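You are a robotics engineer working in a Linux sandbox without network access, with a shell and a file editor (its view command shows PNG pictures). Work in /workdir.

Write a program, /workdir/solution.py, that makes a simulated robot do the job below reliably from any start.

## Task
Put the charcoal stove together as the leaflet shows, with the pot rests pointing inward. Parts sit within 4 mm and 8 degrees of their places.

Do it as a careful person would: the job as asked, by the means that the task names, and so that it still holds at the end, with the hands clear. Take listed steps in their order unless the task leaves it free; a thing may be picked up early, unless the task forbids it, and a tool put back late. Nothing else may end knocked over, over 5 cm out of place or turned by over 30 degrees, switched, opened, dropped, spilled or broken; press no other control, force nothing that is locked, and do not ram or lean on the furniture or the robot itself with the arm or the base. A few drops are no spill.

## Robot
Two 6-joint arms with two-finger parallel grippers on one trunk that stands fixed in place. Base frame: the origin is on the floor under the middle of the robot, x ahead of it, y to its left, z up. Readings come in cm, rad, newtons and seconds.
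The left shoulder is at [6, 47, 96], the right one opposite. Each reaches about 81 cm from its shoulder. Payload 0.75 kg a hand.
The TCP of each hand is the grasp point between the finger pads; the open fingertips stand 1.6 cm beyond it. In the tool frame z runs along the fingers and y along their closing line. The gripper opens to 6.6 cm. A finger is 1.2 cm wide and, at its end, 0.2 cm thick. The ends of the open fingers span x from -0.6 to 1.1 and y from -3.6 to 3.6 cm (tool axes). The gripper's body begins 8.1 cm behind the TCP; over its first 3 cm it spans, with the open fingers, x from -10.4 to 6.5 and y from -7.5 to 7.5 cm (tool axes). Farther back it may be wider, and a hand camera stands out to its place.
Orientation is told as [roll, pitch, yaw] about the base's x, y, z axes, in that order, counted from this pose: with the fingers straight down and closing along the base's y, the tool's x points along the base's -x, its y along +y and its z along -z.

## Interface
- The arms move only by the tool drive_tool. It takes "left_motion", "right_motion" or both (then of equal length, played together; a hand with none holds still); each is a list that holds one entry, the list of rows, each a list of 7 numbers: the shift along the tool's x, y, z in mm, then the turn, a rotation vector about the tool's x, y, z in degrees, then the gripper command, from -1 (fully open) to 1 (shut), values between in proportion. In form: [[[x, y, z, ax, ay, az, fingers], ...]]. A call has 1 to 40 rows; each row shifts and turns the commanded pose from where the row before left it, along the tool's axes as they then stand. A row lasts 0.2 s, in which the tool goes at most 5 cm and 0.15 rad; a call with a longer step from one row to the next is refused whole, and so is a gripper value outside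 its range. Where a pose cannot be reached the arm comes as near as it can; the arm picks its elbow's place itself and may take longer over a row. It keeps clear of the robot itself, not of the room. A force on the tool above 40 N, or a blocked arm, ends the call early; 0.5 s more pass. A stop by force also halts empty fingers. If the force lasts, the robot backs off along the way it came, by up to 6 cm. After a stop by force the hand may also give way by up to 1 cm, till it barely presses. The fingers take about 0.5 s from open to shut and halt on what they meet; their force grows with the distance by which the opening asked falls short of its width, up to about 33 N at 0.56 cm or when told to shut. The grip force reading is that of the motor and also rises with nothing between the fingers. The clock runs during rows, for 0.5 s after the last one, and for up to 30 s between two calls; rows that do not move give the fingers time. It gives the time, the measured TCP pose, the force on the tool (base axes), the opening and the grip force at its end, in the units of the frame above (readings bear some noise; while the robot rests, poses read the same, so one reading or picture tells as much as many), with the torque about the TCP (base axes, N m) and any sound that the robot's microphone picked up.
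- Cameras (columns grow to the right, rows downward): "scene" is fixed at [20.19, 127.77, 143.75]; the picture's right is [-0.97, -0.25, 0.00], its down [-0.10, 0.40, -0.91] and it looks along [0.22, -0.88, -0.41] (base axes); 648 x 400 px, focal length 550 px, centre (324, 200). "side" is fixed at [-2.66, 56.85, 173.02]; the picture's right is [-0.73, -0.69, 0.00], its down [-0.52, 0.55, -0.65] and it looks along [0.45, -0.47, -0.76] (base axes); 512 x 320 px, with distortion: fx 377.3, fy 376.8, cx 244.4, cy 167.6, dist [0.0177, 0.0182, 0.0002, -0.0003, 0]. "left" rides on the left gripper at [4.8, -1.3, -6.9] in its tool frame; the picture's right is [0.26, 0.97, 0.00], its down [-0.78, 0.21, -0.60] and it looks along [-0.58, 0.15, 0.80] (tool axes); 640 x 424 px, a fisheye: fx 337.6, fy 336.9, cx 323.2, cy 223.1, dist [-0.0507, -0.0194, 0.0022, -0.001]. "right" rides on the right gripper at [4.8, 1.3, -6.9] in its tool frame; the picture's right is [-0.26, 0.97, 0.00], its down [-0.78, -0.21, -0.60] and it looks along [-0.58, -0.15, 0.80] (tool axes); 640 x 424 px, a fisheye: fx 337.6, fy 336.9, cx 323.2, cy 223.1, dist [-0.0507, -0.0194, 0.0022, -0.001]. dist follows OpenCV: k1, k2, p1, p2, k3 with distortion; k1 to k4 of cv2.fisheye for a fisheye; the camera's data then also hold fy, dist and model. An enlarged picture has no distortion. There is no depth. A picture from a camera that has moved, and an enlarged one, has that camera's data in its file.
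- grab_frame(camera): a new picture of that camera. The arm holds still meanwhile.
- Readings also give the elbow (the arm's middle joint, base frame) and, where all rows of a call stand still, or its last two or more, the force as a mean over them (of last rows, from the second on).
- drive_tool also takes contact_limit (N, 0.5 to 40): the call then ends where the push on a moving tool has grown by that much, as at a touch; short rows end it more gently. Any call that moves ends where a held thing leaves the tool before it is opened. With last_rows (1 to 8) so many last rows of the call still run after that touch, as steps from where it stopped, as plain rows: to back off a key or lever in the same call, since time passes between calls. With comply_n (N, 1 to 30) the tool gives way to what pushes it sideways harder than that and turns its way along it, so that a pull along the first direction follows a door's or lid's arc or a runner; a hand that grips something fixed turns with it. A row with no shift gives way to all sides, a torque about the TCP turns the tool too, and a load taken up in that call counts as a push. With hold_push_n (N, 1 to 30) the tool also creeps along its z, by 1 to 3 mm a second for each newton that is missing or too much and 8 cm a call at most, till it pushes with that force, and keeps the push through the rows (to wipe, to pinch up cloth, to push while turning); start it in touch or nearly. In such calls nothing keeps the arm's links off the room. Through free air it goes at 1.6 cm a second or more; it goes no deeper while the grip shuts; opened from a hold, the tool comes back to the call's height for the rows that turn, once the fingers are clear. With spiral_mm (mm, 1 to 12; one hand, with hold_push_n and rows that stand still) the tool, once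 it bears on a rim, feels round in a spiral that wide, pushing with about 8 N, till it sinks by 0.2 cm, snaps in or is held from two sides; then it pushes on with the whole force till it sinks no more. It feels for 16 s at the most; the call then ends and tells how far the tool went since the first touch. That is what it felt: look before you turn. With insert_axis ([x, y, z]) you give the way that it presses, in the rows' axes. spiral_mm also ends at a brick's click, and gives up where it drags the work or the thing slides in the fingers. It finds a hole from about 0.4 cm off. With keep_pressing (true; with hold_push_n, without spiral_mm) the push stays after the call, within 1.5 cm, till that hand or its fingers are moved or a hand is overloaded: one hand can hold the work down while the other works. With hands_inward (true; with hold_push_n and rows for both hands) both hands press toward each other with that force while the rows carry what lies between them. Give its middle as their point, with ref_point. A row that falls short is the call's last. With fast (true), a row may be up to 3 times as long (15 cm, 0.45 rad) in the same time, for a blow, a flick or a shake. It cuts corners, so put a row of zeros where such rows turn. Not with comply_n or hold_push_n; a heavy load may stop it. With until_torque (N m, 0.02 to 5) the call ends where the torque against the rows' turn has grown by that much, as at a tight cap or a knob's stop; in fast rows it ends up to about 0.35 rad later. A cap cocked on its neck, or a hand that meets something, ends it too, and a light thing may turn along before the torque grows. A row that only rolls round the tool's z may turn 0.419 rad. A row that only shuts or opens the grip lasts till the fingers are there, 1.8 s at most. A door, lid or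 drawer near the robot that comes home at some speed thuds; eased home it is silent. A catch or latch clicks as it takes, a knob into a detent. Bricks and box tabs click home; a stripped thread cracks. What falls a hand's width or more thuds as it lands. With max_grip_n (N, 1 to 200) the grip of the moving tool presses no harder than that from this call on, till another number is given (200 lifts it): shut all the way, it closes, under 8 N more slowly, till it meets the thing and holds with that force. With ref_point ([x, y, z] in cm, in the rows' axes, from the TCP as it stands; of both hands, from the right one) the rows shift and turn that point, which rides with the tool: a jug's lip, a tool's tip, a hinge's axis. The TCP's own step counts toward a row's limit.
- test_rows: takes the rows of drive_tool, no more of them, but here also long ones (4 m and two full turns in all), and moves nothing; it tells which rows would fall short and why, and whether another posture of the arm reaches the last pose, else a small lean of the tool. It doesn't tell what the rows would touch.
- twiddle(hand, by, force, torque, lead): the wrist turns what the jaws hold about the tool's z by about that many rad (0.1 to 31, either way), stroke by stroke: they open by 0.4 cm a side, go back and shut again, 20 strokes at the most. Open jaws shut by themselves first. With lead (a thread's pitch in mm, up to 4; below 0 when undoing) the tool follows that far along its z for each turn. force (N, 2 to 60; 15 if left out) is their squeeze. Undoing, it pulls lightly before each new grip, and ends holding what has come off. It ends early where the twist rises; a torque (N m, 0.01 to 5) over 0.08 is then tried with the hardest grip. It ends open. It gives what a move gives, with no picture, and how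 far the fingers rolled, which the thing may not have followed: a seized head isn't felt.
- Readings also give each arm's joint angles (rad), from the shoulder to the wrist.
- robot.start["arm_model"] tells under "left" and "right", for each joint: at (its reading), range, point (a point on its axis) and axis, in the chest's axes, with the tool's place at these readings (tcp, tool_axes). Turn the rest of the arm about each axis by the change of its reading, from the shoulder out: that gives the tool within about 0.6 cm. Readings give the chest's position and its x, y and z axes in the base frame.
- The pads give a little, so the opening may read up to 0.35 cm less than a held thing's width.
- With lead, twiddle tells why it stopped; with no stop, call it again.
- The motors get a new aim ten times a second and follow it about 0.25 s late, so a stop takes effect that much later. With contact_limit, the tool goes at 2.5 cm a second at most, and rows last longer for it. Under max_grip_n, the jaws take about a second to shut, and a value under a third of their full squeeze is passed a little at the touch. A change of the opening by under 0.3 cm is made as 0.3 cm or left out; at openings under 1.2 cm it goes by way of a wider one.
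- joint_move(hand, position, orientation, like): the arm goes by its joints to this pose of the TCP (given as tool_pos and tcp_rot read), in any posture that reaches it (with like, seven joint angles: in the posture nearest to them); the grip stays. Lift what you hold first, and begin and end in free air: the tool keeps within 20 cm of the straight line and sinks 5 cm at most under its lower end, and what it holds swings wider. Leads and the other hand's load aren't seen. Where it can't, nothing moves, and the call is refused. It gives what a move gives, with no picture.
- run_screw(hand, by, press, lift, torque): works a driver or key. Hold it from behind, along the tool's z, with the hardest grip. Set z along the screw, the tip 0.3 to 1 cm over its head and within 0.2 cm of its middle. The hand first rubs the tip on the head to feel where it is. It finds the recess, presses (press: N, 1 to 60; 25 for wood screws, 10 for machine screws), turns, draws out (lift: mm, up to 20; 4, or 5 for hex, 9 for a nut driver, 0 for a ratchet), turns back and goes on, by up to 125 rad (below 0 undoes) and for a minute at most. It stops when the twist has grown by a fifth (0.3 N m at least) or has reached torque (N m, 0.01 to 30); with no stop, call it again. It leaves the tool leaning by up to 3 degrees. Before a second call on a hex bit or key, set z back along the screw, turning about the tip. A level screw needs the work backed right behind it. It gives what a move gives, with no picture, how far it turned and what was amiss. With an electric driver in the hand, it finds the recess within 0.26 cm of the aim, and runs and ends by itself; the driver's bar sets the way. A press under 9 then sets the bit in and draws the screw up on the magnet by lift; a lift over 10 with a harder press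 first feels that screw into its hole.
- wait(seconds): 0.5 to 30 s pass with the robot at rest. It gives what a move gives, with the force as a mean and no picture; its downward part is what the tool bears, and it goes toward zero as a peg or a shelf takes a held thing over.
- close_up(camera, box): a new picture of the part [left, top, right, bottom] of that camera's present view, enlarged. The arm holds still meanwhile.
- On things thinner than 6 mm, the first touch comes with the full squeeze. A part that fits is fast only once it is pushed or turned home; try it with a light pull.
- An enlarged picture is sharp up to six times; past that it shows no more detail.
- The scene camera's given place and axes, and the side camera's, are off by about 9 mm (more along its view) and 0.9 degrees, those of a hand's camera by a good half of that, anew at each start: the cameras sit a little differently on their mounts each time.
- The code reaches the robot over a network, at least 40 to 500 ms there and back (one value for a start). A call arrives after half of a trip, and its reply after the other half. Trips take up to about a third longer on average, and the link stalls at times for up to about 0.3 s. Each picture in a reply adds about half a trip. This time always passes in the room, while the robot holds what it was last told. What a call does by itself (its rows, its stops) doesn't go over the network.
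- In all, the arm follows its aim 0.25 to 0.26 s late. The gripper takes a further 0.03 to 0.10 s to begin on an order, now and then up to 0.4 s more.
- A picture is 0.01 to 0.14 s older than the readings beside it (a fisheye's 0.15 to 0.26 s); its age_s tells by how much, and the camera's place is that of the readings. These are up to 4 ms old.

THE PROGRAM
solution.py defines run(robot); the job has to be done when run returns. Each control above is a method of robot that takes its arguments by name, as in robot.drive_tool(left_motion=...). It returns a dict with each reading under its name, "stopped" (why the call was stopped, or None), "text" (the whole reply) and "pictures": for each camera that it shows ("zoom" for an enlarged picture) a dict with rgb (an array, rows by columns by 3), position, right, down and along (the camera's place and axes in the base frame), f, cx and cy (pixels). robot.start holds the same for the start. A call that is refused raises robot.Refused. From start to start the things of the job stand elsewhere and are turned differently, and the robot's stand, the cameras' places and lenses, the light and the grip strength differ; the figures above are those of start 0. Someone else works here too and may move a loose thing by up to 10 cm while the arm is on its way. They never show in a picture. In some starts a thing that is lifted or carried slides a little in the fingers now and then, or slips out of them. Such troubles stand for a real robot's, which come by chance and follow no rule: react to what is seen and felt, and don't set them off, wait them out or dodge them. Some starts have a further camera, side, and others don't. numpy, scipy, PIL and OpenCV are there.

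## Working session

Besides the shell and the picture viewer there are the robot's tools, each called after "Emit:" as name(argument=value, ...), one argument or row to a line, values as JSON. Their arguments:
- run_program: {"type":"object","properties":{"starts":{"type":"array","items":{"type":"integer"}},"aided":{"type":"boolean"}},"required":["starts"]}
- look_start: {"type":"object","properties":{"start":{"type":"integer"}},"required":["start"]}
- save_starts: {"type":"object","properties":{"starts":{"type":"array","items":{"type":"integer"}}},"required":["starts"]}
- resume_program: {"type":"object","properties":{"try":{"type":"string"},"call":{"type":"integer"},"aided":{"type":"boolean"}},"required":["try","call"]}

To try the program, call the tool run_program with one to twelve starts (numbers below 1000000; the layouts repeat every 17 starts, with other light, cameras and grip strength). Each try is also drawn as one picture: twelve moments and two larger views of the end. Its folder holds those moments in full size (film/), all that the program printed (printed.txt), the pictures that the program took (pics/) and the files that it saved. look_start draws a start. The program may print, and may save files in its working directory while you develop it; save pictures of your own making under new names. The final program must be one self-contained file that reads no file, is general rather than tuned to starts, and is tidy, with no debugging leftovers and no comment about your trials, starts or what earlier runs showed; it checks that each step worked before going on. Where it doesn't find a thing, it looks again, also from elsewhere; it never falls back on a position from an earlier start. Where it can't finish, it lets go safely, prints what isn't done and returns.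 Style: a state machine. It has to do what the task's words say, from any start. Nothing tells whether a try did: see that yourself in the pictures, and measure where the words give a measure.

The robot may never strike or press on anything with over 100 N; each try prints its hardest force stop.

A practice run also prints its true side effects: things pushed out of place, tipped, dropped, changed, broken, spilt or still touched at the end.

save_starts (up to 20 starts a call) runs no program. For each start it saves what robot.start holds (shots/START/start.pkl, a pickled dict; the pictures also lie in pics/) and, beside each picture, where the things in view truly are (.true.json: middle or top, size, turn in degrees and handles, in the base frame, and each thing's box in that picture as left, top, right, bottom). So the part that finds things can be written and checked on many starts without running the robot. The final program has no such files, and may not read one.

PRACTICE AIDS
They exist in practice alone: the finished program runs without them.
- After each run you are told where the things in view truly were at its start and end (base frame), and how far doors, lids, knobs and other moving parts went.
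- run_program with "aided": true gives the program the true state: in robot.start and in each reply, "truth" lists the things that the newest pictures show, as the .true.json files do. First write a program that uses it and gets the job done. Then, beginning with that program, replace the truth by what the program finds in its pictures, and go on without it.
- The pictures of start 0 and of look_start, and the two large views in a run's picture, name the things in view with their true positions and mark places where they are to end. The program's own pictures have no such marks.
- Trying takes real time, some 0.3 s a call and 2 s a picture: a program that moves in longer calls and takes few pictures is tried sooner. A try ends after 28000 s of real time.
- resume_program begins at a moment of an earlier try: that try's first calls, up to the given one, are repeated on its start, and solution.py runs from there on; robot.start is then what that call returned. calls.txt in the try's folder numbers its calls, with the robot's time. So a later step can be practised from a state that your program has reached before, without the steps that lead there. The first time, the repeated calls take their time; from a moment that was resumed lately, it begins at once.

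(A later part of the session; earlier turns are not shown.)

```bash
cd /workdir; cat src/70_plan.py src/75_station.py
```

```text
# ---------------------------------------------------------------- planning

STAND_OFF = shift(z=-5.5)  # where the open hand waits before a grasp and after it
LIFT = shift(z=4)
LEAST_PLAY = 1.1  # how much wider than a thing the fingers open at least


def ball_middles(poses, balls):
    return balls[..., :3] @ poses[..., :3, :3].swapaxes(-1, -2) + poses[..., None, :3, 3]


def gaps(poses, balls, obstacles, headroom=None):
    """How far each ball is from the nearest obstacle at each of the poses; an obstacle is a kind and its pose."""
    middles = ball_middles(poses, balls)
    room = headroom(middles) if headroom else np.full(middles.shape[:-1], 99.0)
    for kind, T in obstacles:
        near = norm(middles - apply(T, kind.middle), axis=-1) < kind.radius + balls[..., 3] + 3
        room[near] = np.minimum(room[near], kind.distance(apply(inv(T), middles[near])))
    return room - balls[..., 3]


def crowding(tools, balls, obstacles, headroom=None):
    room = (gaps(tools, balls, obstacles, headroom) / (0.6 + 0.5 * np.minimum(balls[..., 3], 2))).min(-1)
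    return np.where(room > 0.05, 8 * np.maximum(1 - room, 0) ** 2, np.inf)


def open_balls(widths):
    return np.array([hand_balls(round(width + LEAST_PLAY, 1)) for width in widths])


def tools_along(ways, grasps):
    """For each way of a thing and each grasp, the tool's poses on it, and last the one where it stands off."""
    tools = ways[:, None] @ grasps[:, None]
    return np.concatenate([tools, tools[:, :, -1:] @ STAND_OFF], axis=2)


def reach_cost(hand, tools):
    q = hand.joints(tools)
    return np.where(np.ptp(q, axis=-2).max(-1) < 1.5, strain(q).max(-1), np.inf)


def placed(things):
    return [(thing.kind, thing.pose) for thing in things]


def footprint(obstacles):
    return np.concatenate([np.zeros((0, 3))] + [apply(T, kind.points) for kind, T in obstacles])[:, :2]


def way_down(T):
    return np.stack([LIFT @ T, T], axis=-3)


@dataclasses.dataclass
class Plan:
    """Which hand takes a thing how, and by which way, given in the frame base, it puts it down."""
    cost: float
    thing: Thing
    hand: Hand
    grasp: np.ndarray
    width: float
    base: Frame
    way: np.ndarray


class Planner:
    def __init__(self, world):
        self.world = world

    def effort(self, hand, ways, grasps, widths, obstacles):
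        """The cost of leading a thing along each way by each grasp."""
        tools = tools_along(ways, grasps)
        cost = reach_cost(hand, tools)
        way, grasp = np.nonzero(np.isfinite(cost))
        cost[way, grasp] += crowding(tools[way, grasp], open_balls(widths)[grasp, None], obstacles,
                                     self.world.headroom).max(-1)
        return cost

    def pick_costs(self, thing):
        """The cost of taking a thing up with each hand and grasp."""
        kind, way = thing.kind, np.array([[self.way_out(thing), thing.pose]])
        return kind.grasp_costs + [self.effort(hand, way, kind.grasps, kind.widths, placed(self.world.known(thing)))[0]
                                   for hand in self.world.hands]

    def bench_places(self, thing, keep_clear):
        """Free places on the bench for a thing, and a cost of each that falls with the room around it."""
        kind, world = thing.kind, self.world
        random = np.random.default_rng(0)
        lies = random.integers(-len(kind.lies), len(kind.lies), 3000).clip(0)
        poses = turn("z", random.uniform(0, 360, 3000)) @ kind.lies[lies]
        poses[:, :3, 3] += apply(world.bench.pose, random.choice(world.on_bench, 3000))
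        points = ball_middles(poses, kind.points[::4])[..., :2]
        room = np.min([KDTree(taken).query(points, distance_upper_bound=8)[0].min(1) + spare for taken, spare in
                       ((footprint(placed(world.known(thing)) + keep_clear), 0), (world.off_bench[:, :2], 1.5))], 0)
        costs = np.where(room > 3.2, 2 * np.maximum(1 - room / 8, 0) + 4 * (lies > 0), np.inf)
        some = np.r_[0, np.nonzero(np.isfinite(costs))[0][:500]]
        return poses[some], costs[some]

    def next_carry(self, things, keep_clear, station, avoid):
        """Shares the free seats out among things of a kind, and gives the easiest carry that this asks for."""
        seats = self.world.free_seats(things[0].kind)
        plans = [[self.plan(thing, seat, keep_clear, station, avoid) for seat in seats] for thing in things]
        shares = [[some[k] for some, k in zip(plans, order)] for order in itertools.permutations(range(len(seats)))]
        best = min(shares, key=lambda share: sum(plan.cost if plan else 100 for plan in share))
        return min(filter(None, best), key=lambda plan: plan.cost, default=None)

    def plan(self, thing, seat, keep_clear, station, avoid):
        """The cheapest next carry that brings a thing toward a seat.

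        It is set down on the bench where one grasp doesn't serve at both ends, or where the body has yet to be
        brought to a station.
        """
        kind, world, hands = thing.kind, self.world, self.world.hands
        obstacles, holder = placed(world.known(thing)), thing.parent if thing.parent in hands else None
        grasps, widths, costs = kind.grasps, kind.widths, kind.grasp_costs
        if holder:
            grasps, widths = np.r_[grasps, [inv(thing.local)]], np.r_[widths, holder.arm.opening]
            costs = np.r_[costs, np.inf]
            start = np.full((2, len(grasps)), np.inf)
            start[hands.index(holder), -1] = 0
        else:
            start = self.pick_costs(thing) + sum(2 * (norm(grasps - grasp, axis=(1, 2)) < 0.1) for grasp in avoid)

        def efforts(ways, obstacles):
            return np.stack([self.effort(hand, ways, grasps, widths, obstacles) for hand in hands], axis=1)

        park, ways = station is not None, kind.seats[seat] @ kind.way @ kind.twins[:, None]
        ends = efforts(station @ ways, [(BODY, station)]) if park else efforts(world.body.pose @ ways, obstacles)
        totals = start + ends + (np.inf if park else 0)
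        if totals.min() > start.min() + ends.min() + kind.regrasp_cost or np.isinf(totals.min()):
            places, place_costs = self.bench_places(thing, keep_clear)
            stops = np.concatenate([np.stack([reach_cost(hand, tools_along(some, grasps)) for hand in hands], axis=1)
                                    for some in np.array_split(way_down(places), 8)])
            unchecked, direct = np.ones(len(places), bool), totals
            for _ in range(len(places) + 1):
                onward, used = ends.min(0), []
                for _ in range(3):
                    rest = np.minimum((stops + costs + onward).min((1, 2)), 30 if park else np.inf)
                    via = stops + (rest + place_costs + kind.regrasp_cost)[:, None, None]
                    onward = np.minimum(onward, via.min(0))
                    used.append(rest.argmin())
                totals = np.r_[direct, start + via]
                used = [place for place in used + [(start + via).min((1, 2)).argmin()] if unchecked[place]]
                if not used:
                    break
                stops[used], unchecked[used] = efforts(way_down(places[used]), obstacles), False
        if np.isinf(totals.min()):
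            return None
        end, hand, grasp = np.unravel_index(totals.argmin(), totals.shape)
        base, way = ((world.body, ways[end]) if end < len(ways)
                     else (world.bench, way_down(inv(world.bench.pose) @ places[end - len(ways)])))
        return Plan(totals.min(), thing, hands[hand], grasps[grasp], widths[grasp], base, way)

    def way_out(self, thing):
        """The pose at which a thing is free of what it lies on or in."""
        kind, body = thing.kind, self.world.body.pose
        for seat in kind.seats:
            entry, end = (apply(body @ T, kind.middle) for T in (seat @ kind.way[1], seat))
            along = unit(entry - end)
            depth = (entry - thing.middle) @ along
            if 0.3 < depth < norm(entry - end) + 2 and norm(entry - thing.middle - depth * along) < 3:
                return shift(*(depth + 0.8) * along + 0.3 * Z) @ thing.pose
        return LIFT @ thing.pose

    def route(self, hand, goal):
        """Postures by which a hand, with what it holds, gets to a goal clear of everything."""
        arm, held = hand.arm, self.world.held(hand)
        balls, found = hand_balls(round(arm.opening, 1)), []
        if held:
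            balls = np.r_[balls, np.pad(apply(held.local, held.kind.points[::3]), ((0, 0), (0, 1)))]
        heights = [hand.tool(q)[2, 3] for q in (arm.q, goal)]
        for level in (None, *(max(heights) + np.array([0, 3, 6, 10, 14, 18, 23]))):
            vias = [] if level is None else [arm.raised(q, level - z) for q, z in zip((arm.q, goal), heights)]
            corners = np.array([arm.q, *vias, goal])
            tools = hand.tool(resample(corners, np.linspace(0, 1, len(corners)), np.linspace(0, 1, 30 * len(corners))))
            room = gaps(tools, balls, placed(self.world.known(held)), self.world.headroom)
            middles = ball_middles(tools, balls)
            wanted = np.minimum(3, np.min([room[k] + 0.3 * norm(middles - middles[k], axis=-1) for k in (0, -1)], 0))
            lack = (1 - (room + 0.3) / (np.maximum(wanted, 0) + 0.3)).clip(0)[room < wanted - 0.05].max(initial=0)
            found.append((row_times(tools, 20).sum() + 150 * lack ** 2, lack, corners[1:]))
        _, lack, corners = min(found, key=first)
        if lack > 0.8:
            raise Trouble("no free way for the %s hand" % hand.name)
        return corners

    def viewpoint(self, hands, point, distance, but, avoid=()):
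        """A hand and a posture in which its camera has a good sight of a point, away from some places of it."""
        world, found = self.world, []
        turns = np.array([turn("z", azimuth) @ turn("y", 180 - tilt) @ turn("z", azimuth + roll)
                          for tilt in (0, 20, 40) for azimuth in range(0, 360 if tilt else 1, 45)
                          for roll in range(0, 360, 30)])
        for hand in hands:
            eye, other = hand.camera.local[:3, 3], world.other(hand)
            tools = shift(*point) @ turns @ shift(*-eye - distance * unit(np.array([-0.36, -0.07 * hand.arm.sign, 1])))
            q = hand.joints(tools)
            eyes = tools[:, :3, :3] @ eye + tools[:, :3, 3]
            room = gaps(tools, hand_balls(FULLY_OPEN), placed(world.known()), world.headroom).min(1)
            apart = norm(arm_points(hand, q)[:, :, None] - arm_points(other, other.arm.q), axis=-1).min((1, 2))
            cost = (strain(q) + 0.5 * abs(q - hand.arm.q).max(1) + 12 * (unit(eyes - point)[:, 2] - 0.88) ** 2
                    + np.where((room > 4) & (apart > 19), 0, np.inf)
                    + sum(5 * np.maximum(1 - norm(eyes - place, axis=1) / 15, 0) for place in avoid))
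            for k in np.argsort(cost)[:25]:
                back = inv(tools[k] @ hand.camera.local)
                screens = apply(back @ hand.camera.pose, world.screens(hand, *but))
                unseen = hidden(apply(back, point + 3 * np.array([X, Y, -X, -Y, 0 * Z])), screens).mean()
                found.append((cost[k] + 6 * unseen, hand, q[k]))
        cost, hand, q = min(found, key=first)
        if np.isinf(cost):
            raise Trouble("no place to look from")
        return hand, q


def arm_points(hand, q):
    """Points along the forearm and the hand."""
    elbow, wrist, tip = (hand.arm.frames(q)[k][..., :3, 3] for k in (2, 3, 6))
    return np.stack([elbow, (elbow + wrist) / 2, wrist, (wrist + tip) / 2, tip], axis=-2)


# ---------------------------------------------------------------- where the body should stand

MIRROR = np.diag([1.0, -1, 1, 1])


@functools.cache
def seat_tools(kind, seat):
    """The tool's ways to a seat that pass the parts fitted before, in the body's frame; the cost and grasp of each."""
    fitted = [(BODY, np.eye(4))] + [(other, T) for other in LEAFLET[:LEAFLET.index(kind) + 1] for T in other.seats
                                    if T is not kind.seats[seat]]
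    tools = tools_along(kind.seats[seat] @ kind.way @ kind.twins[:, None], kind.grasps)
    cost = crowding(tools, open_balls(kind.widths)[:, None], fitted).max(-1)
    good = np.nonzero(cost + kind.grasp_costs < (cost + kind.grasp_costs).min() + 6.5)
    return tools[good], cost[good], good[1]


def work_cost(planner, stations, kinds):
    """How hard it is to fill the free seats of these kinds with the body at each of the stations."""
    world, total = planner.world, np.zeros(len(stations))
    for kind in kinds:
        starts, table = [planner.pick_costs(thing) for thing in world.loose(kind)], []
        for seat in world.free_seats(kind):
            tools, cost, grasps = seat_tools(kind, seat)
            ends = cost + np.concatenate([np.stack([reach_cost(hand, some[:, None, None] @ tools)
                                                    for hand in world.hands], axis=1)
                                          for some in np.array_split(stations, 10)])
            regrasp = kind.regrasp_cost * (3 - 2 * np.eye(2)) + ends.min(2)[..., None]
            table.append([np.minimum((start[:, grasps] + ends).min((1, 2)), (start.min(1) + regrasp).min((1, 2)))
                          .clip(0, 50) for start in np.minimum(starts, 25)])
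        total += np.min([sum(row[k] for row, k in zip(table, order))
                         for order in itertools.permutations(range(len(table)))], axis=0)
    return total


def handle_holds(planner, way):
    """The cost of carrying the body along a way, and each hand's grasp of a handle."""
    world, total, holds = planner.world, 0.0, {}
    for hand in world.hands:
        grasps = BODY.grasps if world.body.pose[1, 1] * hand.arm.sign < 0 else MIRROR @ BODY.grasps @ MIRROR
        cost = planner.effort(hand, way[None, ::-1], grasps, BODY.widths, [])[0] + BODY.grasp_costs
        cost += crowding(way[0] @ grasps, open_balls(BODY.widths), placed(world.known()))
        total, holds[hand] = total + cost.min(), grasps[cost.argmin()]
    return total, holds


def way_to_station(planner, kinds):
    """The body's way to where the seats of these kinds are in good reach, or None if it may as well stay."""
    world, here = planner.world, planner.world.body.pose
    spots = np.mgrid[36:52:2, -8:9:2, 0:1].reshape(3, -1).T
    spots = apply(world.bench.pose, spots[KDTree(world.off_bench).query(spots)[0] > 12])
    stations = np.array([here] + [shift(*spot) @ turn("z", yaw_of(here) + yaw)
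                                  for spot in spots for yaw in range(-63, 64, 9)])
    cost = work_cost(planner, stations, kinds)
    cost[1:] += [3 + 0.2 * norm((T - here)[:3, 3]) + 0.03 * angle_between(T, here) for T in stations[1:]]
    found = [(cost[0], None)]
    for k in np.argsort(cost)[:60]:
        way = np.array([blend(here, stations[k], t) for t in np.linspace(0, 1, 5)])
        blocking = in_the_way(world, [(BODY, T) for T in way])
        if all(thing.kind in LEAFLET for thing in blocking):
            found.append((cost[k] + 4 * len(blocking) + 0.35 * handle_holds(planner, way)[0], way))
    return min(found, key=first)[1]


def in_the_way(world, swept):
    """The things on the bench that these shapes would come too near."""
    tree = KDTree(footprint(swept))
    return [thing for thing in world.known(world.body)
            if thing.parent is not world.body and tree.query(footprint(placed([thing])))[0].min() < 1.8]
```

```bash
cd /workdir; cat src/80_moves.py src/90_job.py
```

```text
# ---------------------------------------------------------------- moves

def fingers_down(x, y, z, lean=0):
    return shift(x, y, z) @ turn("y", 180 - lean)


def off_course(T, wanted, points, direction):
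    """How far points at the pose T are beside their wanted places, and how far short of them along a direction."""
    errors = apply(wanted, points) - apply(T, points)
    short = errors @ direction
    return norm(errors - short[:, None] * direction, axis=1).max(), short.mean()


class Worker:
    """The moves that the job is made of, each guided by the hands' cameras."""

    def __init__(self, robot):
        self.rig = Rig(robot)
        self.world = World(robot, self.rig.arms)
        self.planner = Planner(self.world)

    def home(self, hand):
        return hand.arm.joints(fingers_down(21, -46 * hand.arm.sign, 109))

    def go_home(self, hand):
        if abs(self.home(hand) - hand.arm.q).max() > 0.1:
            self.travel(hand, self.home(hand))

    def travel(self, hand, q):
        self.rig.move({hand.arm: self.planner.route(hand, within_range(q))})

    def glide(self, targets, speed=6.0, free=True):
        """Takes hands to poses along straight lines."""
        routes = {}
        for hand, T in targets.items():
            q = hand.joints(np.array([blend(hand.pose, T, t) for t in np.linspace(0, 1, 9)]))
            routes[hand.arm] = within_range(np.unwrap(np.r_[[hand.arm.q], q[1:]], axis=0)[1:])
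        self.rig.move(routes, speed, free)

    def keep_in_sight(self, hand, things):
        """Looks; a thing that should show and doesn't is lost. Tells of each whether it was in sight."""
        seen = self.world.look(hand, things)
        for thing, there in zip(things, seen):
            if there is False and thing.parent is not hand:
                raise Missing(thing)
        return seen

    def aim(self, point, distance, but=(), avoid=()):
        """Turns a free hand's camera on a point."""
        free = [hand for hand in self.world.hands if not self.world.held(hand)]
        hand, q = self.planner.viewpoint(free, point, distance, but, avoid)
        self.go_home(self.world.other(hand))
        self.travel(hand, q)
        if hand.arm.asked_opening < FULLY_OPEN:
            self.rig.set_fingers({hand.arm: FULLY_OPEN})
        return hand

    def inspect(self, thing):
        """Tells whether a thing is about where it is believed to be, from up to three places."""
        world, eyes, seen, expected = self.world, [], False, thing.local
        for _ in range(3):
            hand = self.aim(apply(thing.pose, thing.kind.focus), 16 + thing.kind.radius, but=[thing], avoid=eyes)
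            eyes.append(hand.camera.pose[:3, 3])
            view = world.view(hand)
            if thing.parent is world.body and world.measure(hand, view, world.body) is False:
                raise Missing(world.body)
            seen |= bool(world.measure(hand, view, thing))
            for other in world.known(thing):
                if other.parent is world.bench and other.kind in LEAFLET and norm(other.middle - eyes[-1]) < 45:
                    other.doubtful |= world.measure(hand, view, other) is False
            if seen and (thing.parent is not world.body or sits_at(thing, expected)):
                break
        return seen

    def confirm(self, thing, point, lies):
        """Takes a close look at a point and makes sure of the thing there."""
        world, eyes = self.world, []
        spots = world.SEARCHED[norm((world.SEARCHED - point)[:, :2], axis=1) < 8]
        for _ in range(2):
            hand = self.aim(point, 19 + thing.kind.radius, but=[thing], avoid=eyes)
            eyes.append(hand.camera.pose[:3, 3])
            view = world.view(hand)
            worth, match, local = world.find(hand, view, thing, lies, spots)
            if worth > SURE:
                world.settle(hand, thing, match, local)
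                return True
        thing.lost = True
        return False

    def search(self, thing):
        """Looks for a lost thing, first around where it was last."""
        world, eyes = self.world, []
        last = np.r_[thing.middle[:2], world.bench.local[2, 3] + 3]
        grid = [np.r_[x, y, last[2]] for x in (36, 56) for y in (-40, -15, 15, 42)]
        for point in [last, last] + sorted(grid, key=lambda point: norm(point - last)):
            hand = self.aim(point, 32, avoid=eyes)
            eyes.append(hand.camera.pose[:3, 3])
            view = world.view(hand)
            for lies in (thing.kind.lies[:1], thing.kind.lies)[:1 + (thing.kind in LEAFLET)]:
                worth, _, local = world.find(hand, view, thing, lies, world.SEARCHED)
                if worth > 0.48 and self.confirm(thing, apply(world.bench.pose @ local, thing.kind.middle), lies):
                    return True
        return False

    def reach_for(self, hand, thing, grasp, width):
        """Brings the open fingers round a thing."""
        obstacles, tips = placed(self.world.known()), np.array([[0.35, 1, 1.6], [0.35, -1, 1.6]])
        opening = min((width + play for play in (2.4, 1.7, LEAST_PLAY)), key=lambda opening: crowding(
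            thing.pose @ grasp, hand_balls(round(opening, 1)), obstacles, self.world.headroom) - 0.1 * opening)
        self.rig.set_fingers({hand.arm: opening})
        self.travel(hand, hand.joints(thing.pose @ grasp @ STAND_OFF))
        self.keep_in_sight(hand, [thing])
        for back, tries, tolerance in ((2.4, 3, 0.25), (0, 5, 0.14)):
            for _ in range(tries):
                self.glide({hand: thing.pose @ grasp @ shift(z=-back)})
                self.keep_in_sight(hand, [thing])
                beside, short = off_course(hand.pose, thing.pose @ grasp @ shift(z=-back), tips, hand.pose[:3, 2])
                if beside < tolerance and abs(short) < 0.2 + back / 3:
                    break
            if max(beside, abs(short) - back / 3) > 0.5:
                raise Trouble("the fingers don't get round the " + thing.kind.name)

    def grip(self, hands, width):
        self.rig.set_fingers({hand.arm: 0 for hand in hands})
        if not all(max(width - 0.55, EMPTY) < hand.arm.opening < width + 0.5 for hand in hands):
            raise Trouble("the grip has missed")

    def take(self, hand, thing, grasp, width):
        """Shuts the fingers on a thing, which centres and squares it between them."""
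        self.grip([hand], width)
        thing.hand_to(hand)
        thing.local = to_pose(to_step(thing.local @ grasp) * (1, 0, 1, 0, 1, 0)) @ inv(grasp)
        thing.loosen(0.3 * thing.leeway())

    def lead(self, hand, thing, T, **how):
        """Takes a held thing to a pose."""
        self.glide({hand: T @ inv(thing.local)}, **how)

    def watch(self, hand, thing, base):
        """Sees how a held thing lies in the fingers, and where it is before the body or the parts in that."""
        world, view = self.world, self.world.view(hand)
        thing.loosen(0.003 * thing.leeway())
        if not world.measure(hand, view, thing):
            thing.loosen(3 * thing.leeway())
            if not world.measure(hand, view, thing):
                raise Trouble("the %s doesn't show in the fingers" % thing.kind.name)
        seen = world.measure(hand, view, base) if isinstance(base, Thing) else True
        if seen is False:
            raise Missing(base)
        for part in world.known():
            if seen is None and part.parent is base:
                world.measure(hand, view, part)

    def steer(self, hand, thing, base, T, along, beyond=0.0, free=True):
        """Takes a held thing to a pose in the frame base, or some cm beyond; tells how far off its front end is."""
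        self.lead(hand, thing, base.pose @ shift(*beyond * along) @ T, speed=4, free=free)
        self.watch(hand, thing, base)
        depth = apply(T, thing.kind.points) @ along
        return off_course(inv(base.pose) @ thing.pose, T, thing.kind.points[depth > depth.max() - 1], along)

    def insert(self, hand, thing, base, way, farther):
        """Lines a held thing up before its place and feeds it in; tells whether it got there.

        It aims farther from the camera by some cm, since the distance is what a picture tells least well.
        """
        entry, end = way[-2:]
        along = unit((end - entry)[:3, 3])
        sight = apply(entry, thing.kind.middle) - (inv(base.pose) @ hand.camera.pose)[:3, 3]
        entry = shift(*farther * unit(sight - along * (sight @ along))) @ entry
        self.steer(hand, thing, base, entry, along, -0.6)
        for _ in range(8 if isinstance(base, Thing) else 0):
            beside, short = self.steer(hand, thing, base, entry, along)
            if beside < thing.kind.tolerance and abs(short) < 0.3:
                break
        return self.feed(hand, thing, base, entry, end)

    def feed(self, hand, thing, base, entry, end):
        """Leads a held thing on step by step with little force; tells whether it got there without jamming."""
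        travel = (end - entry)[:3, 3]
        for done in np.linspace(min(1.0 / norm(travel), 1), 1, int(np.ceil(norm(travel) / 2.2 + 0.55))):
            push = 0.0
            for _ in range(3):
                beside, short = self.steer(hand, thing, base, blend(entry, end, done), unit(travel), push, False)
                if push + short > 0.85 or short < 0.2 and beside < 0.2 + 2 * thing.kind.tolerance:
                    break
                push = np.clip(push + short, 0, 1 - short)
            if short > 0.4:
                return False
        return True

    def let_go(self, hands):
        """Opens the fingers a little and draws them off."""
        self.rig.set_fingers({hand.arm: hand.arm.opening + LEAST_PLAY for hand in hands})
        for hand in hands:
            hand.arm.load = 0.0
        self.glide({hand: hand.pose @ STAND_OFF for hand in hands})

    def beside(self, hand):
        """The things that a hand may be touching."""
        balls = hand_balls(round(hand.arm.opening, 1))
        return [thing for thing in self.world.known() if gaps(hand.pose, balls, placed([thing])).min() < 1.5]


# ---------------------------------------------------------------- the job

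class Job(Worker):
    """A state machine: each state is a method that gives the next one, or None at the end."""
    SURVEY = [(21, 40, 110, 0), (24, 14, 110, 8), (41, 30, 108, 0), (44, 46, 108, 0)]
    MOST_STEPS, MOST_TROUBLES = 200, 24

    def __init__(self, robot):
        super().__init__(robot)
        self.mishaps = Trouble, robot.Refused
        self.plan = self.way_back = self.body_way = self.trouble = None
        self.troubles, self.failed_grasps, self.body_placed, self.reviewed = 0, [], False, False

    def run(self):
        state = self.survey
        for _ in range(self.MOST_STEPS):
            try:
                state = state()
            except self.mishaps as trouble:
                print("Trouble:", trouble)
                self.trouble, self.troubles = trouble, self.troubles + 1
                state = self.recover if self.troubles < self.MOST_TROUBLES else None
            if state is None:
                break
        self.finish()

    def survey(self):
        """Looks over the bench with both hands, and then at each thing closely."""
        world, views = self.world, []
        for x, y, z, lean in self.SURVEY:
            self.rig.move({arm: arm.joints(fingers_down(x, -y * arm.sign, z, lean)) for arm in self.rig.arms})
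            for hand in world.hands:
                if hand.wood is None:
                    world.calibrate(hand)
                view = world.view(hand)
                views.append((hand, hand.arm.q, view))
                for thing in world.known():
                    world.measure(hand, view, thing)
                for thing in world.things:
                    if thing.lost:
                        worth, match, local = world.find(hand, view, thing, thing.kind.lies[:1], world.SEARCHED)
                        if worth > SURE + 0.04:
                            world.settle(hand, thing, match, local)
        self.rig.move({hand.arm: self.home(hand) for hand in world.hands})
        for thing in world.things:
            if thing.lost or not self.confirm(thing, thing.middle, thing.kind.lies[:1]):
                self.search(thing)
        for thing in world.known():
            if isinstance(thing.kind, Rack):
                world.unpack(thing)
        if world.body.lost:
            return None
        world.chart(views)
        return self.choose

    def choose(self):
        """Works out what comes next in the leaflet's order, and what has to make room for it first."""
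        world = self.world
        kind = next((kind for kind in LEAFLET if world.free_seats(kind)), None)
        if kind is None:
            return None if self.reviewed else self.review
        for thing in world.things:
            if thing.lost and thing.kind in (BODY, kind) and not self.search(thing):
                return None
        if kind is PAN and any(pan.parent is world.body and in_mouth(pan) for pan in world.all(PAN)):
            return self.slide_pan
        if not self.body_placed and self.body_way is None:
            self.body_way = way_to_station(self.planner, FROM_ABOVE)
            self.body_placed = self.body_way is None
        body_path = [] if self.body_placed else [(BODY, T) for T in self.body_way]
        mouth_path = [(part, world.body.pose @ part.seats[seat] @ T) for part in (PAN, SHUTTER)
                      for seat in world.free_seats(part) for T in part.way]
        held = list(filter(None, map(world.held, world.hands)))
        blocking = [thing for thing in in_the_way(world, mouth_path or body_path) if thing.kind in FROM_ABOVE]
        if body_path and not (mouth_path or held or blocking):
            return self.move_body
        things, keep_clear, station = held or blocking[:1] or world.loose(kind), [], None
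        if things[0].kind in FROM_ABOVE and mouth_path + body_path:
            keep_clear, station = mouth_path + body_path, self.body_way[-1] if body_path else world.body.pose
        self.plan = self.planner.next_carry(things, keep_clear, station, self.failed_grasps)
        if held:
            self.plan = self.plan or self.way_back
            return self.put
        return self.plan and self.pick

    def pick(self):
        """Takes the planned thing up."""
        thing, hand, grasp = self.plan.thing, self.plan.hand, self.plan.grasp
        self.reviewed = False
        self.go_home(self.world.other(hand))
        self.reach_for(hand, thing, grasp, self.plan.width)
        way = np.array([self.planner.way_out(thing), thing.pose])
        self.way_back = dataclasses.replace(self.plan, base=thing.parent, way=inv(thing.parent.pose) @ way)
        self.take(hand, thing, grasp, self.plan.width)
        hand.arm.load = thing.kind.weight
        self.lead(hand, thing, way[0])
        self.watch(hand, thing, self.world.bench)
        return self.put

    def put(self):
        """Carries the held thing to its seat, or to its place on the bench, and lets it go there."""
        thing, hand, base, way = self.plan.thing, self.plan.hand, self.plan.base, self.plan.way
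        self.go_home(self.world.other(hand))
        self.travel(hand, hand.joints(base.pose @ way[0] @ inv(thing.local)))
        self.watch(hand, thing, base)
        if not any(self.insert(hand, thing, base, way, farther) for farther in (0, -0.12, 0.12, 0, -0.25, 0.25)):
            raise Trouble("the %s doesn't go in" % thing.kind.name)
        fall = thing.kind.way[-1][2, 3] if base is self.world.body and self.plan is not self.way_back else 0
        thing.hand_to(base)
        thing.put(base, shift(z=-fall) @ way[-1], thing.leeway())
        thing.doubtful = True
        self.let_go([hand])
        return self.check

    def slide_pan(self):
        """Slides the pan, which lies in the mouth, to its stop by the knob."""
        world, seat = self.world, shift(z=0.15) @ PAN.seats[0]
        pan, = world.all(PAN)
        ways = np.array([[pan.pose, world.body.pose @ seat]])
        costs = KNOB.grasp_costs + [self.planner.effort(hand, ways, KNOB.grasps, KNOB.widths,
                                                        placed(world.known(pan)))[0] for hand in world.hands]
        if np.isinf(costs.min()):
            return None
        hand, grasp = (some[k] for some, k in zip((world.hands, KNOB.grasps), divmod(costs.argmin(), costs.shape[1])))
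        self.go_home(world.other(hand))
        self.reach_for(hand, pan, grasp, KNOB.widths[0])
        entry = shift(min((pan.local - seat)[0, 3], -1.6)) @ seat
        self.take(hand, pan, grasp, KNOB.widths[0])
        try:
            self.feed(hand, pan, world.body, entry, seat)
        finally:
            pan.hand_to(world.body)
            pan.loosen(pan.leeway())
            pan.doubtful = True
        self.let_go([hand])
        return self.check

    def check(self):
        """Makes sure where each doubtful thing is, and whether it sits in a seat."""
        for thing in self.world.things:
            if thing.doubtful:
                if thing.lost or not self.inspect(thing):
                    thing.lost = True
                    self.search(thing)
                thing.seat = seat_of(thing) if thing.parent is self.world.body and not thing.lost else None
                thing.doubtful = False
        return self.choose

    def move_body(self):
        """Carries the body by both handles to where the arms reach into it."""
        world, body, hands = self.world, self.world.body, self.world.hands
        holds = handle_holds(self.planner, self.body_way)[1]
        for hand in hands:
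            self.go_home(hand)
        for hand in hands:
            self.reach_for(hand, body, holds[hand], BODY.widths[0])
        self.grip(hands, BODY.widths[0])
        start, station, hover = body.pose, self.body_way[-1], shift(z=0.9)
        holds = {hand: inv(start) @ hand.pose for hand in hands}
        self.body_way = None
        for T, share, free in ([(hover @ start, 0.5, True)] * 2
                               + [(hover @ blend(start, station, t), 0.5, True) for t in np.linspace(0.2, 1, 5)]
                               + [(station, 0, False)]):
            for hand in hands:
                hand.arm.load = share * BODY.weight
            self.glide({hand: T @ holds[hand] for hand in hands}, 4, free)
            body.put(world.bench, shift(*T[:2, 3]) @ turn("z", yaw_of(T)), body.leeway())
        self.let_go(hands)
        if not self.inspect(body):
            raise Missing(body)
        self.body_placed = norm((body.pose - station)[:3, 3]) < 1.5 and angle_between(body.pose, station) < 6
        return self.choose

    def review(self):
        """Looks at every part once more, from above and at the mouth."""
        world, eyes = self.world, []
        parts = [thing for thing in world.things if thing.parent is world.body]
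        for thing in parts:
            thing.loosen(thing.leeway())
            thing.doubtful = True
        for point in ((0, 0, 14), (0, 0, 14), (-13, 0, 6)):
            hand = self.aim(apply(world.body.pose, point), 24, but=parts, avoid=eyes)
            eyes.append(hand.camera.pose[:3, 3])
            for thing, seen in zip(parts, self.keep_in_sight(hand, [world.body] + parts)[1:]):
                thing.doubtful = thing.doubtful and not seen or seat_of(thing) is None
        self.reviewed = True
        return self.check

    def recover(self):
        """Gets the hands free after a trouble, and doubts what it may have changed."""
        world, empty = self.world, []
        if isinstance(self.trouble, Missing):
            self.trouble.thing.doubtful = True
        elif self.plan:
            self.failed_grasps.append(self.plan.grasp)
        for hand in world.hands:
            thing = world.held(hand)
            if thing and hand.arm.opening < 0.15:
                thing.hand_to(world.bench)
                thing.lost = thing.doubtful = True
                hand.arm.load = 0.0
            if not world.held(hand) and self.beside(hand):
                empty.append(hand)
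                for thing in self.beside(hand):
                    thing.doubtful = thing.parent not in world.hands
        if world.body.doubtful:
            self.body_way, self.body_placed = None, False
        if empty:
            self.let_go(empty)
        for hand in filter(world.held, world.hands):
            self.lead(hand, world.held(hand), self.planner.way_out(world.held(hand)))
        return self.check

    def finish(self):
        """Puts back what is still held, takes the hands away and tells what is left undone."""
        world = self.world
        with contextlib.suppress(*self.mishaps):
            if any(map(world.held, world.hands)):
                self.plan = self.way_back
                self.put()
        for hand in world.hands:
            with contextlib.suppress(*self.mishaps):
                if self.beside(hand):
                    self.let_go([hand])
                self.go_home(hand)
        undone = [kind.name for kind in LEAFLET for _ in world.free_seats(kind)]
        print("Not fitted: " + ", ".join(undone) if undone else "The stove is put together.")


def run(robot):
    Job(robot).run()
```

```bash
cd /workdir; cat dev/wrap.py dev/s.sh dev/judge.py dev/ed.py; ls runs | tail -20; ls dev
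```

```text
# ================= dev wrapper
import os, time, pickle, threading, traceback
cv2.setNumThreads(1)
np.set_printoptions(precision=2, suppress=True, linewidth=200)
class Spy:
    def __init__(s, r, n=0): s.r, s.start, s.Refused, s.n, s.t, s.truth, s.last = r, r.start, r.Refused, n, 0, [], {}
    def __getattr__(s, name):
        def call(**k):
            rep = getattr(s.r, name)(**k); s.n += 1; s.t = rep.get('time', s.t)
            if name == 'grab_frame': s.truth = rep.pop('truth', []); s.pic = rep['pictures'][k['camera']]
            else: s.last = rep
            if rep['stopped'] or 'as far as' in rep['text']:
                a = k.get('hand') or ('left' if 'left_motion' in k else 'right')
                LOG('!!', name, a, rep.get(a + '_tool_pos'), rep.get(a + '_joint angles'), rep['stopped'], [v for key, v in rep.items() if 'as far' in key])
            for key in rep:
                if 'sound' in key or 'heard' in key: LOG('!! sound', rep[key])
            return rep
        return call
_log = open('log.txt', 'w'); _rec = open('views.pkl', 'wb'); _mov = open('moves.pkl', 'wb'); _t0 = time.time()
def LOG(*a): print('%d %.0fs' % (SPY.n, SPY.t), *a, file=_log, flush=True)
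def _st(T): s = to_step(T); return '[%.2f %.2f %.2f|%.1f %.1f %.1f]' % (*s[:3], *np.degrees(s[3:]))
def _mid(th, T): return _st(shift(*-th.kind.middle) @ T @ shift(*th.kind.middle))
def _patch(c, n):
    def deco(f):
        old = getattr(c, n); setattr(c, n, functools.wraps(old)(lambda *a, **k: f(old, *a, **k)))
    return deco
_merits = []; _best = best_match
def best_match(*a): m = _best(*a); _merits.append(m.worth); return m
_off = off_course
def off_course(*a): r = _off(*a); LOG('   off beside %.2f short %.2f' % r); return r
def _snap(W, h, tag): pickle.dump((SPY.n, tag, h.name, h.arm.opening, h.camera.local, h.pose, [(x.kind.name, isinstance(x.kind, Rack), x.seen_from(h.camera)[0]) for x in W.known()]), _rec); _rec.flush()
@_patch(World, 'view')
def _(old, W, h):
    v = old(W, h); pickle.dump((SPY.n, 'pic', {**SPY.pic, 'rgb': cv2.imencode('.jpg', v.rgb, [cv2.IMWRITE_JPEG_QUALITY, 96, cv2.IMWRITE_JPEG_SAMPLING_FACTOR, cv2.IMWRITE_JPEG_SAMPLING_FACTOR_444])[1]}, h.wood, SPY.truth), _rec); _snap(W, h, 'before'); return v
@_patch(World, 'measure')
def _(old, W, h, v, x, *a):
    _merits.clear(); A = x.seen_from(h.camera)[0]; r = old(W, h, v, x, *a); _snap(W, h, 'after')
    if r is not None or x.kind is BODY or x.parent is h: LOG('   see', h.name[0], x.kind.name, r, np.array(_merits), _mid(x, inv(A) @ x.seen_from(h.camera)[0]), 'grip' + _st(shift(-.35, 0, -1) @ x.local @ JOB.plan.grasp @ shift(.35, 0, 1)) if x.parent is h else '')
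    return r
@_patch(World, 'find')
def _(old, W, h, v, x, *a):
    r = old(W, h, v, x, *a)
    if r[0] > .4: LOG('   find', h.name[0], x.kind.name, '%.2f' % r[0], apply(r[2], x.kind.middle), round(yaw_of(r[2])), round(tilt_of(r[2])))
    return r
@_patch(World, 'settle')
def _(old, W, h, *a): old(W, h, *a); _snap(W, h, 'after')
@_patch(Rig, 'move')
def _(old, R, routes, *a, **k):
    pre = {arm: (arm.q.copy(), arm.lag.copy()) for arm in routes}; old(R, routes, *a, **k)
    for arm, q in routes.items(): pickle.dump((SPY.n, arm.name, *pre[arm], np.atleast_2d(q)[-1], arm.joints(arm.command), arm.q, arm.heading, arm.load, a, SPY.last[arm.name + '_ft_force'], SPY.last[arm.name + '_ft_torque']), _mov); _mov.flush()
    for arm, q in routes.items(): LOG('  move', arm.name[0], arm.read_pose[:3, 3].round(1), 'err', (arm.read_pose - arm.tool(np.atleast_2d(q)[-1]))[:3, 3], 'F', np.round(SPY.last[arm.name + '_ft_force']))
@_patch(Rig, 'set_fingers')
def _(old, R, o, *a): old(R, o, *a); LOG('  fingers', [(a.name[0], round(float(v), 2), a.opening, SPY.last[a.name + '_gripper_force']) for a, v in o.items()])
def _state(old, J):
    W = J.world; p = J.plan
    J.rig.robot = W.robot = J.mishaps = None
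    class P(pickle.Pickler):
        def persistent_id(s, o):
            if isinstance(o, Kind): return 'LAID_OUT[%d]' % LAID_OUT.index(o) if isinstance(o, Rack) else [n for n, k in globals().items() if k is o][0]
            if isinstance(o, type) and globals().get(o.__name__) is o: return o.__name__
            if isinstance(o, Exception): return 'None'
    with open('state_%d.pkl' % SPY.n, 'ab') as f: P(f).dump((old.__name__, J.__dict__))
    J.rig.robot = W.robot = SPY; J.mishaps = Trouble, SPY.Refused
    LOG('STATE', old.__name__, '(%.0f real %.0f cpu)' % (time.time() - _t0, time.process_time()), *((p.thing.kind.name, p.hand.name, 'to', 'body' if p.base is W.body else 'BENCH', apply(p.way[-1], p.thing.kind.middle).round(), 'cost %.1f' % p.cost, 'at', p.thing.middle.round(1), 'tilt %.0f' % (180 - tilt_of(p.thing.pose @ p.grasp)), p.grasp[:3, 3].round(1)) if old.__name__ == 'pick' else ()))
    if STOP and eval(STOP, globals(), dict(state=old.__name__, J=J, W=W, p=p)): return None
    dd = [x for x in W.things if x.doubtful or old.__name__ == 'review']
    try: r = old(J)
    except J.mishaps as e: LOG('TROUBLE', e); raise
    if old.__name__ in ('check', 'review'):
        for x in dd:
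            if x.parent is W.body: LOG(old.__name__.upper(), x.kind.name, x.seat, _mid(x, inv(nearest_seat(x)[1]) @ x.local))
    if old.__name__ in ('survey', 'move_body'): LOG('WORLD %.2f' % W.bench.pose[2, 3], *['%s(%.1f %.1f %.0f)' % (x.kind.name[:5], *x.middle[:2], yaw_of(x.pose)) for x in W.known()])
    return r
for _n in 'survey choose pick put slide_pan check move_body review recover'.split(): _patch(Job, _n)(_state)
def run(robot):
    global SPY, JOB
    dog = threading.Timer(LIMIT, lambda: (print('WATCHDOG', flush=True), os._exit(3))); dog.daemon = True; dog.start()
    SPY = Spy(robot, RESUME[1] if RESUME else 0); JOB = Job(SPY)
    if RESUME:
        class U(pickle.Unpickler):
            def persistent_load(s, i): return eval(i)
        name, d = U(open('/workdir/runs/%s/state_%d.pkl' % RESUME, 'rb')).load()
        JOB.__dict__.update(d); JOB.rig.robot = JOB.world.robot = SPY; JOB.mishaps = Trouble, SPY.Refused; Job.survey = getattr(Job, name)
    try: JOB.run()
    except Exception: traceback.print_exc(-4); LOG('CRASH', traceback.format_exc())
    LOG('END (%.0f real %.0f cpu)' % (time.time() - _t0, time.process_time())); dog.cancel()
#!/bin/bash
# s.sh run [from to] : outline, or all lines in a call range
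f=/workdir/runs/$1/log.txt
if [ -z "$2" ]; then grep -a "CHECK\|REVIEW\|STATE pick\|STATE move\|STATE slide\|TROUBLE\|CRASH\|END\|sound" $f | sed -E 's/\([0-9]+ real [0-9]+ cpu\) //; s/STATE //; s/ +/ /g; s/, approached as.*//; s/; the commanded.*//' | cut -c1-130
else awk -v a=$2 -v b=$3 '$1>=a && $1<=b' $f | grep -a -v "${4:-zzzz}" | sed -E 's/\([0-9]+ real [0-9]+ cpu\)//; s/ +/ /g; s/\[ /[/g; s/-0\.00?\b/0/g; s/\b0\.00?\b/0/g; s/\b0\././g' | cut -c1-150; fi
"""judge.py run... : true seat errors (aided runs), with my last estimate beside them (body frame)"""
from lib import *
SE={'ash pan':[(-7.4,0,3.4,-90)],'air shutter':[(-12.5,0,5.9,-90)],'cast grate':[(0,0,9.25,-90)],
 'clay lining':[(6.6*np.cos(rad(a)),6.6*np.sin(rad(a)),12.4,a) for a in (60,180,300)],'pot rest':[(8.65*np.cos(rad(a)),8.65*np.sin(rad(a)),14.7,a) for a in (0,120,240)]}
def last_truth(R,upto=1e9):
    for k in sorted(R,reverse=True):
        if k<=upto and 'pic' in R[k] and any(t['name']=='stove body' for t in R[k]['pic'][2]): return k,R[k]['pic'][2]
def report(tr):
    b=[t for t in tr if t['name']=='stove body'][0];B=shift(*b['centre'][:2],74)@turn('z',b['yaw']+90)@shift(.5);out=[]
    for t in tr:
        p=apply(inv(B),t['centre'])
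        if t['name'] in SE and norm(p[:2])<16:
            s=min(SE[t['name']],key=lambda s:norm(p-s[:3]));m=180 if t['name'] in('air shutter','cast grate') else 360
            out.append('%s%d(%.0f %.0f %.0f|%.0f %s)'%(t['name'].split()[1][0],SE[t['name']].index(s),*10*(p-s[:3])+0.01,(t['yaw']-b['yaw']-90-s[3]+m/2)%m-m/2,t['tilt']))
    return ' '.join(out).replace('-0','0')+' body tilt %s'%b['tilt']
if __name__=='__main__':
  for a in sys.argv[1:]:
    run,*n=a.split(':');R=records(run)
    for u in n or [1e9]: k,tr=last_truth(R,int(u));print(run,k,report(tr))
def sub(f,a,b):
    import glob
    f=(glob.glob('/workdir/src/%s*'%f) or [f])[0];s=open(f).read(); assert s.count(a)==1,(f,a[:60],s.count(a)); open(f,'w').write(s.replace(a,b))
014_start3
014_start4
014_start9
015_start1
016_start1
017_start4
018_start4
018_start9
019_start0
019_start1
019_start3
019_start9
020_start3
021_start3
022_start11
022_start15
022_start17
022_start18
022_start3
022_start8
a_bias.py
a_err.py
a_err2.py
a_find.py
a_stiff.py
a_vis.py
a_vis2.py
b_body.py
b_pan.py
b_parts.py
b_rest.py
b_shut.py
body1.pkl
body2.pkl
build.sh
bundle.py
closeups.py
cmp.py
ed.py
err.pkl
f_body.py
f_body3.py
f_finger.py
f_parts.py
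fingers.pkl
geom_old.py
judge.py
kin0.py
lib.py
mfit.py
mont.py
mount4.pkl
mv.py
p_plan.py
p_st.py
p_top.py
s.sh
show.py
t.py
v1.py
v2.py
v3.py
v4.py
v5.py
wrap.py
x_close.py
x_collect.py
x_few.py
x_fine.py
x_lenient.py
x_pan.py
```

```bash
cd /workdir; dev/s.sh 022_start11 | head -70
```

```text
32 67s pick ash pan right to body [-12. 0. 4.] cost 0.6 at [40.1 -6.8 75.2] tilt 30 [-4.6 -3.7 2.7]
83 130s CHECK ash pan None [-4.88 0.12 -0.10|0.2 -0.7 -0.2]
83 130s slide_pan (160 real 21 cpu)
109 168s CHECK ash pan None [-0.13 -0.27 0.38|-0.7 -0.2 -0.6]
109 168s slide_pan (197 real 22 cpu)
128 190s CHECK ash pan 0 [-0.07 0.02 -0.12|-1.3 1.2 -0.1]
128 190s pick shutter right to body [-13. 0. 6.] cost 2.7 at [ 42.4 -30.3 79.1] tilt 50 [-0.6 0. 7.6]
192 265s CHECK shutter 0 [0.02 0.12 0.08|0.1 -0.6 -0.2]
192 265s move_body (320 real 27 cpu)
230 331s pick grate left to body [0. 0. 9.] cost 1.2 at [36.5 24.7 75.4] tilt 20 [0.7 0. 2.6]
270 383s CHECK grate 0 [0.15 0.09 -0.23|-1.4 0.8 -0.3]
270 383s pick lining left to body [-7. 0. 13.] cost 3.2 at [35.3 47.2 77.9] tilt 21 [ 9.2 -2.3 7.7]
314 455s CHECK lining None [-0.65 0.12 0.16|-0.3 0.3 5.5]
314 455s pick lining left to body [ 3. 6. 13.] cost 4.4 at [63.8 27.8 77.9] tilt 25 [9.3 1.9 7.7]
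344 498s CHECK lining 0 [-0.03 -0.02 0.00|-0.4 -0.4 0.1]
344 498s pick lining left to body [-7. 0. 13.] cost 5.0 at [54.1 49.1 77.9] tilt 21 [ 8.4 -4.3 7.7]
445 608s TROUBLE the lining doesn't go in
562 721s TROUBLE the lining doesn't go in
659 817s TROUBLE the lining doesn't go in
762 918s TROUBLE the lining doesn't go in
857 1012s TROUBLE the lining doesn't go in
946 1100s TROUBLE the lining doesn't go in
1037 1191s TROUBLE the lining doesn't go in
1138 1290s TROUBLE the lining doesn't go in
1152 1319s END (2117 real 87 cpu)
```

```bash
cd /workdir; dev/s.sh 022_start11 280 320 "see . \(pot\|grate\)"; cd dev; cat show.py; python3 judge.py 022_start11:270:300:305:310:314:320:350
```

```text
280 402s see l lining True [.79] [-.04 -.02 .04|-.1 .1 0] 
280 402s off beside .16 short 0
281 403s move l [32.9 49.7 81.5] err [.01 .1 .02] F [. . -.]
282 403s see l lining True [.79] [-.03 0 .01|0 0 0] 
282 403s off beside .11 short .03
283 405s fingers [('l', 0, 1.77, 32.9)]
284 407s move l [33.1 50. 85.2] err [.11 .13 -.22] F [. 1. -7.]
285 407s see l lining True [.75] [-.01 -.14 .02|.3 .5 .9] grip[-.04 .07 0|.5 -.1 -.9]
285 407s STATE put 
286 414s move l [29. 2.4 100.6] err [.51 .41 .3 ] F [-1. 5. -5.]
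287 414s see l lining True [.83] [0 -.01 -.01|0 0 0] grip[-.05 .08 .01|.6 0 -.9]
287 414s see l body True [.8] [.12 .10 -.15|.1 -.1 .2] 
288 416s move l [28.6 1.9 98.9] err [.08 -.06 -.08] F [-1. 2. -5.]
289 416s see l lining True [.82] [0 0 0|0 0 0] grip[-.05 .08 .01|.6 0 -1.0]
289 416s see l body True [.78] [-.05 .02 -.05|0 .1 0] 
289 416s off beside .21 short .55
290 417s move l [28.5 1.9 98.3] err [-.02 -.12 -.04] F [1. -2. -2.]
291 417s see l lining True [.83] [0 0 0|0 0 0] grip[-.05 .08 .02|.6 0 -1.0]
291 417s see l body True [.78] [.03 -.06 .04|-.1 -.1 0] 
291 417s off beside .09 short -.07
292 419s move l [28.6 1.9 97.6] err [.11 -.02 .25] F [. -1. -2.]
293 419s see l lining True [.83] [0 0 0|0 0 0] grip[-.05 .09 .02|.6 0 -1.0]
293 419s see l body True [.77] [.02 .04 .01|0 -.1 .1] 
293 419s off beside .15 short .24
294 421s move l [28.5 1.9 97.3] err [.05 -.04 .13] F [. . -2.]
295 421s see l lining True [.82] [0 0 0|0 0 0] grip[-.05 .09 .02|.6 0 -1.0]
295 421s see l body True [.81] [.02 -.01 .01|0 0 0] 
295 421s off beside .13 short -.11
296 423s move l [28.6 2. 95.4] err [.12 .05 .15] F [-. -1. -2.]
297 423s see l lining True [.82] [0 0 0|-.1 0 0] grip[-.05 .09 .02|.6 -.1 -1.0]
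297 423s see l body True [.8] [.02 .01 -.02|0 0 0] 
297 423s off beside .25 short .17
298 425s move l [28.5 1.8 93.2] err [.1 -.11 .16] F [. -1. -1.]
299 425s see l lining True [.82] [0 0 0|.1 0 0] grip[-.05 .09 .02|.6 0 -1.0]
299 425s see l body True [.78] [.01 -.01 .02|0 0 0] 
299 425s off beside .24 short .16
300 427s move l [28.6 1.8 91.3] err [.26 -.14 .39] F [. -. .]
301 427s see l lining True [.81] [0 -.01 0|0 0 .1] grip[-.06 .09 .01|.6 0 -1.0]
301 427s see l body True [.75] [.03 -.01 0|0 0 0] 
301 427s off beside .45 short .42
302 429s move l [28.6 1.8 91. ] err [.26 -.08 .5 ] F [-. 1. 3.]
303 429s see l lining True [.81] [-.02 -.04 0|-.2 0 .3] grip[-.08 .09 .01|.6 -.3 -1.3]
303 429s see l body True [.78] [-.02 .01 -.01|0 0 0] 
303 429s off beside .50 short .12
304 431s fingers [('l', 2.87, 2.87, 0)]
305 433s move l [27.2 3. 96.4] err [-.02 .01 .23] F [. -. -2.]
305 433s STATE check 
306 436s move l [22.4 1. 105.2] err [-.16 -.18 .03] F [. . -2.]
307 437s fingers [('l', 6.6, 6.55, .1)]
308 437s see l body True [.77] [.02 .05 -.02|0 .2 0] 
308 437s see l lining True [.74] [-.57 .06 .33|.1 .2 4.8] 
309 443s move l [31.4 7.6 104.1] err [.1 .13 .21] F [3. -4. 1.]
310 443s see l body True [.76] [.04 -.02 -.11|.3 -.1 -.1] 
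310 443s see l lining True [.82] [-.10 .04 -.13|-.3 0 .6] 
311 449s move l [20.9 46.1 109. ] err [-.13 .11 -.02] F [2. -2. 2.]
312 453s move r [25.3 -11.5 102.3] err [-.82 .29 -.94] F [-2. -4. -.]
313 455s fingers [('r', 6.6, 6.58, 0)]
314 455s see r body True [.73] [.15 .04 -.27|-.2 0 -.1] 
314 455s see r lining True [.78] [.02 .05 -.04|-.2 .1 .2] 
314 455s CHECK lining None [-.65 .12 .16|-.3 .3 5.5]
314 455s STATE choose 
314 455s STATE pick lining left to body [3. 6. 13.] cost 4.4 at [63.8 27.8 77.9] tilt 25 [9.3 1.9 7.7]
315 460s move r [21.3 -46.1 109.5] err [.27 -.09 .46] F [1. 1. 2.]
316 461s fingers [('l', 4.02, 4.06, .1)]
317 466s move l [58.7 30.1 85.2] err [-.37 -1.12 -.8 ] F [-5. 2. .]
318 466s see l lining True [.74] [.02 .09 .13|-.1 0 -.1] 
319 468s move l [60. 30.4 83.4] err [. .01 -.05] F [-4. 1. 1.]
320 468s see l lining True [.7] [-.02 -.01 .05|-.1 0 -.1] 
320 468s off beside .07 short -.08
"""show.py run cols scale n[:x0,y0,x1,y1][b|c|r] ...   (b: before, c: colours, r: raw)"""
from lib import *
import re
run,cols,sc=sys.argv[1],int(sys.argv[2]),float(sys.argv[3]);R=records(run);ims=[]
for a in sys.argv[4:]:
    if '_' in a: R=records(a);continue
    n,crop,mode=re.match(r'(\d+)(?::([\d,]+))?(\w*)',a).groups();n=max(k for k in R if k<=int(n) and 'pic' in R[k]);rec=R[n];v=view_of(rec)
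    h,op,cam,T,things=rec['before' if mode=='b' or 'after' not in rec else 'after'];im=bright(v,sc)
    if mode=='c': im=cv2.resize(np.array([[200,180,120],[90,90,255],[255,0,0]],np.uint8)[v.colours]*~v.covered[...,None],None,fx=sc,fy=sc)
    elif mode!='r':
        tri=[apply(T,kind_of(k,r).shape.triangles) for k,r,T in things]
        for i,(k,r,T) in enumerate(things): draw(im,v,kind_of(k,r).shape,T,np.concatenate([NONE]+tri[:i]+tri[i+1:]),(0,255,0) if k=='body' else (0,255,255))
    if crop: x0,y0,x1,y1=(int(int(c)*sc) for c in crop.split(','));im=im[y0:y1,x0:x1].copy()
    cv2.putText(im,f'{n} {h[0]}',(4,16),0,.55,(255,255,0),1);ims.append(im)
mont(ims,cols,'/workdir/pics/a.png')
022_start11 270 p0(-1 0 0|0 0) s0(1 -1 0|0 0) g0(-1 0 0|0 0) body tilt 0
022_start11 299 p0(-1 0 0|0 0) s0(1 -1 0|0 0) g0(-1 0 0|0 0) l1(3 -1 29|2 0) body tilt 0
022_start11 303 p0(-1 0 0|0 0) s0(1 -1 0|0 0) g0(-1 0 0|0 0) l1(5 0 7|3 1) body tilt 0
022_start11 310 p0(-1 0 0|0 0) s0(1 -1 0|0 0) g0(-1 0 0|0 0) l1(8 -1 0|6 0) body tilt 0
022_start11 314 p0(-1 0 0|0 0) s0(1 -1 0|0 0) g0(-1 0 0|0 0) l1(8 -1 0|6 0) body tilt 0
022_start11 320 p0(-1 0 0|0 0) s0(1 -1 0|0 0) g0(-1 0 0|0 0) l1(8 -1 0|6 0) body tilt 0
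022_start11 344 p0(-1 0 0|0 0) s0(1 -1 0|0 0) g0(-1 0 0|0 0) l0(0 0 0|1 0) l1(8 -1 0|6 0) body tilt 0
```

```bash
cd /workdir/dev; python3 show.py 022_start11 2 1.2 299 303 310r 310 && echo ok
```

```text
ok
```

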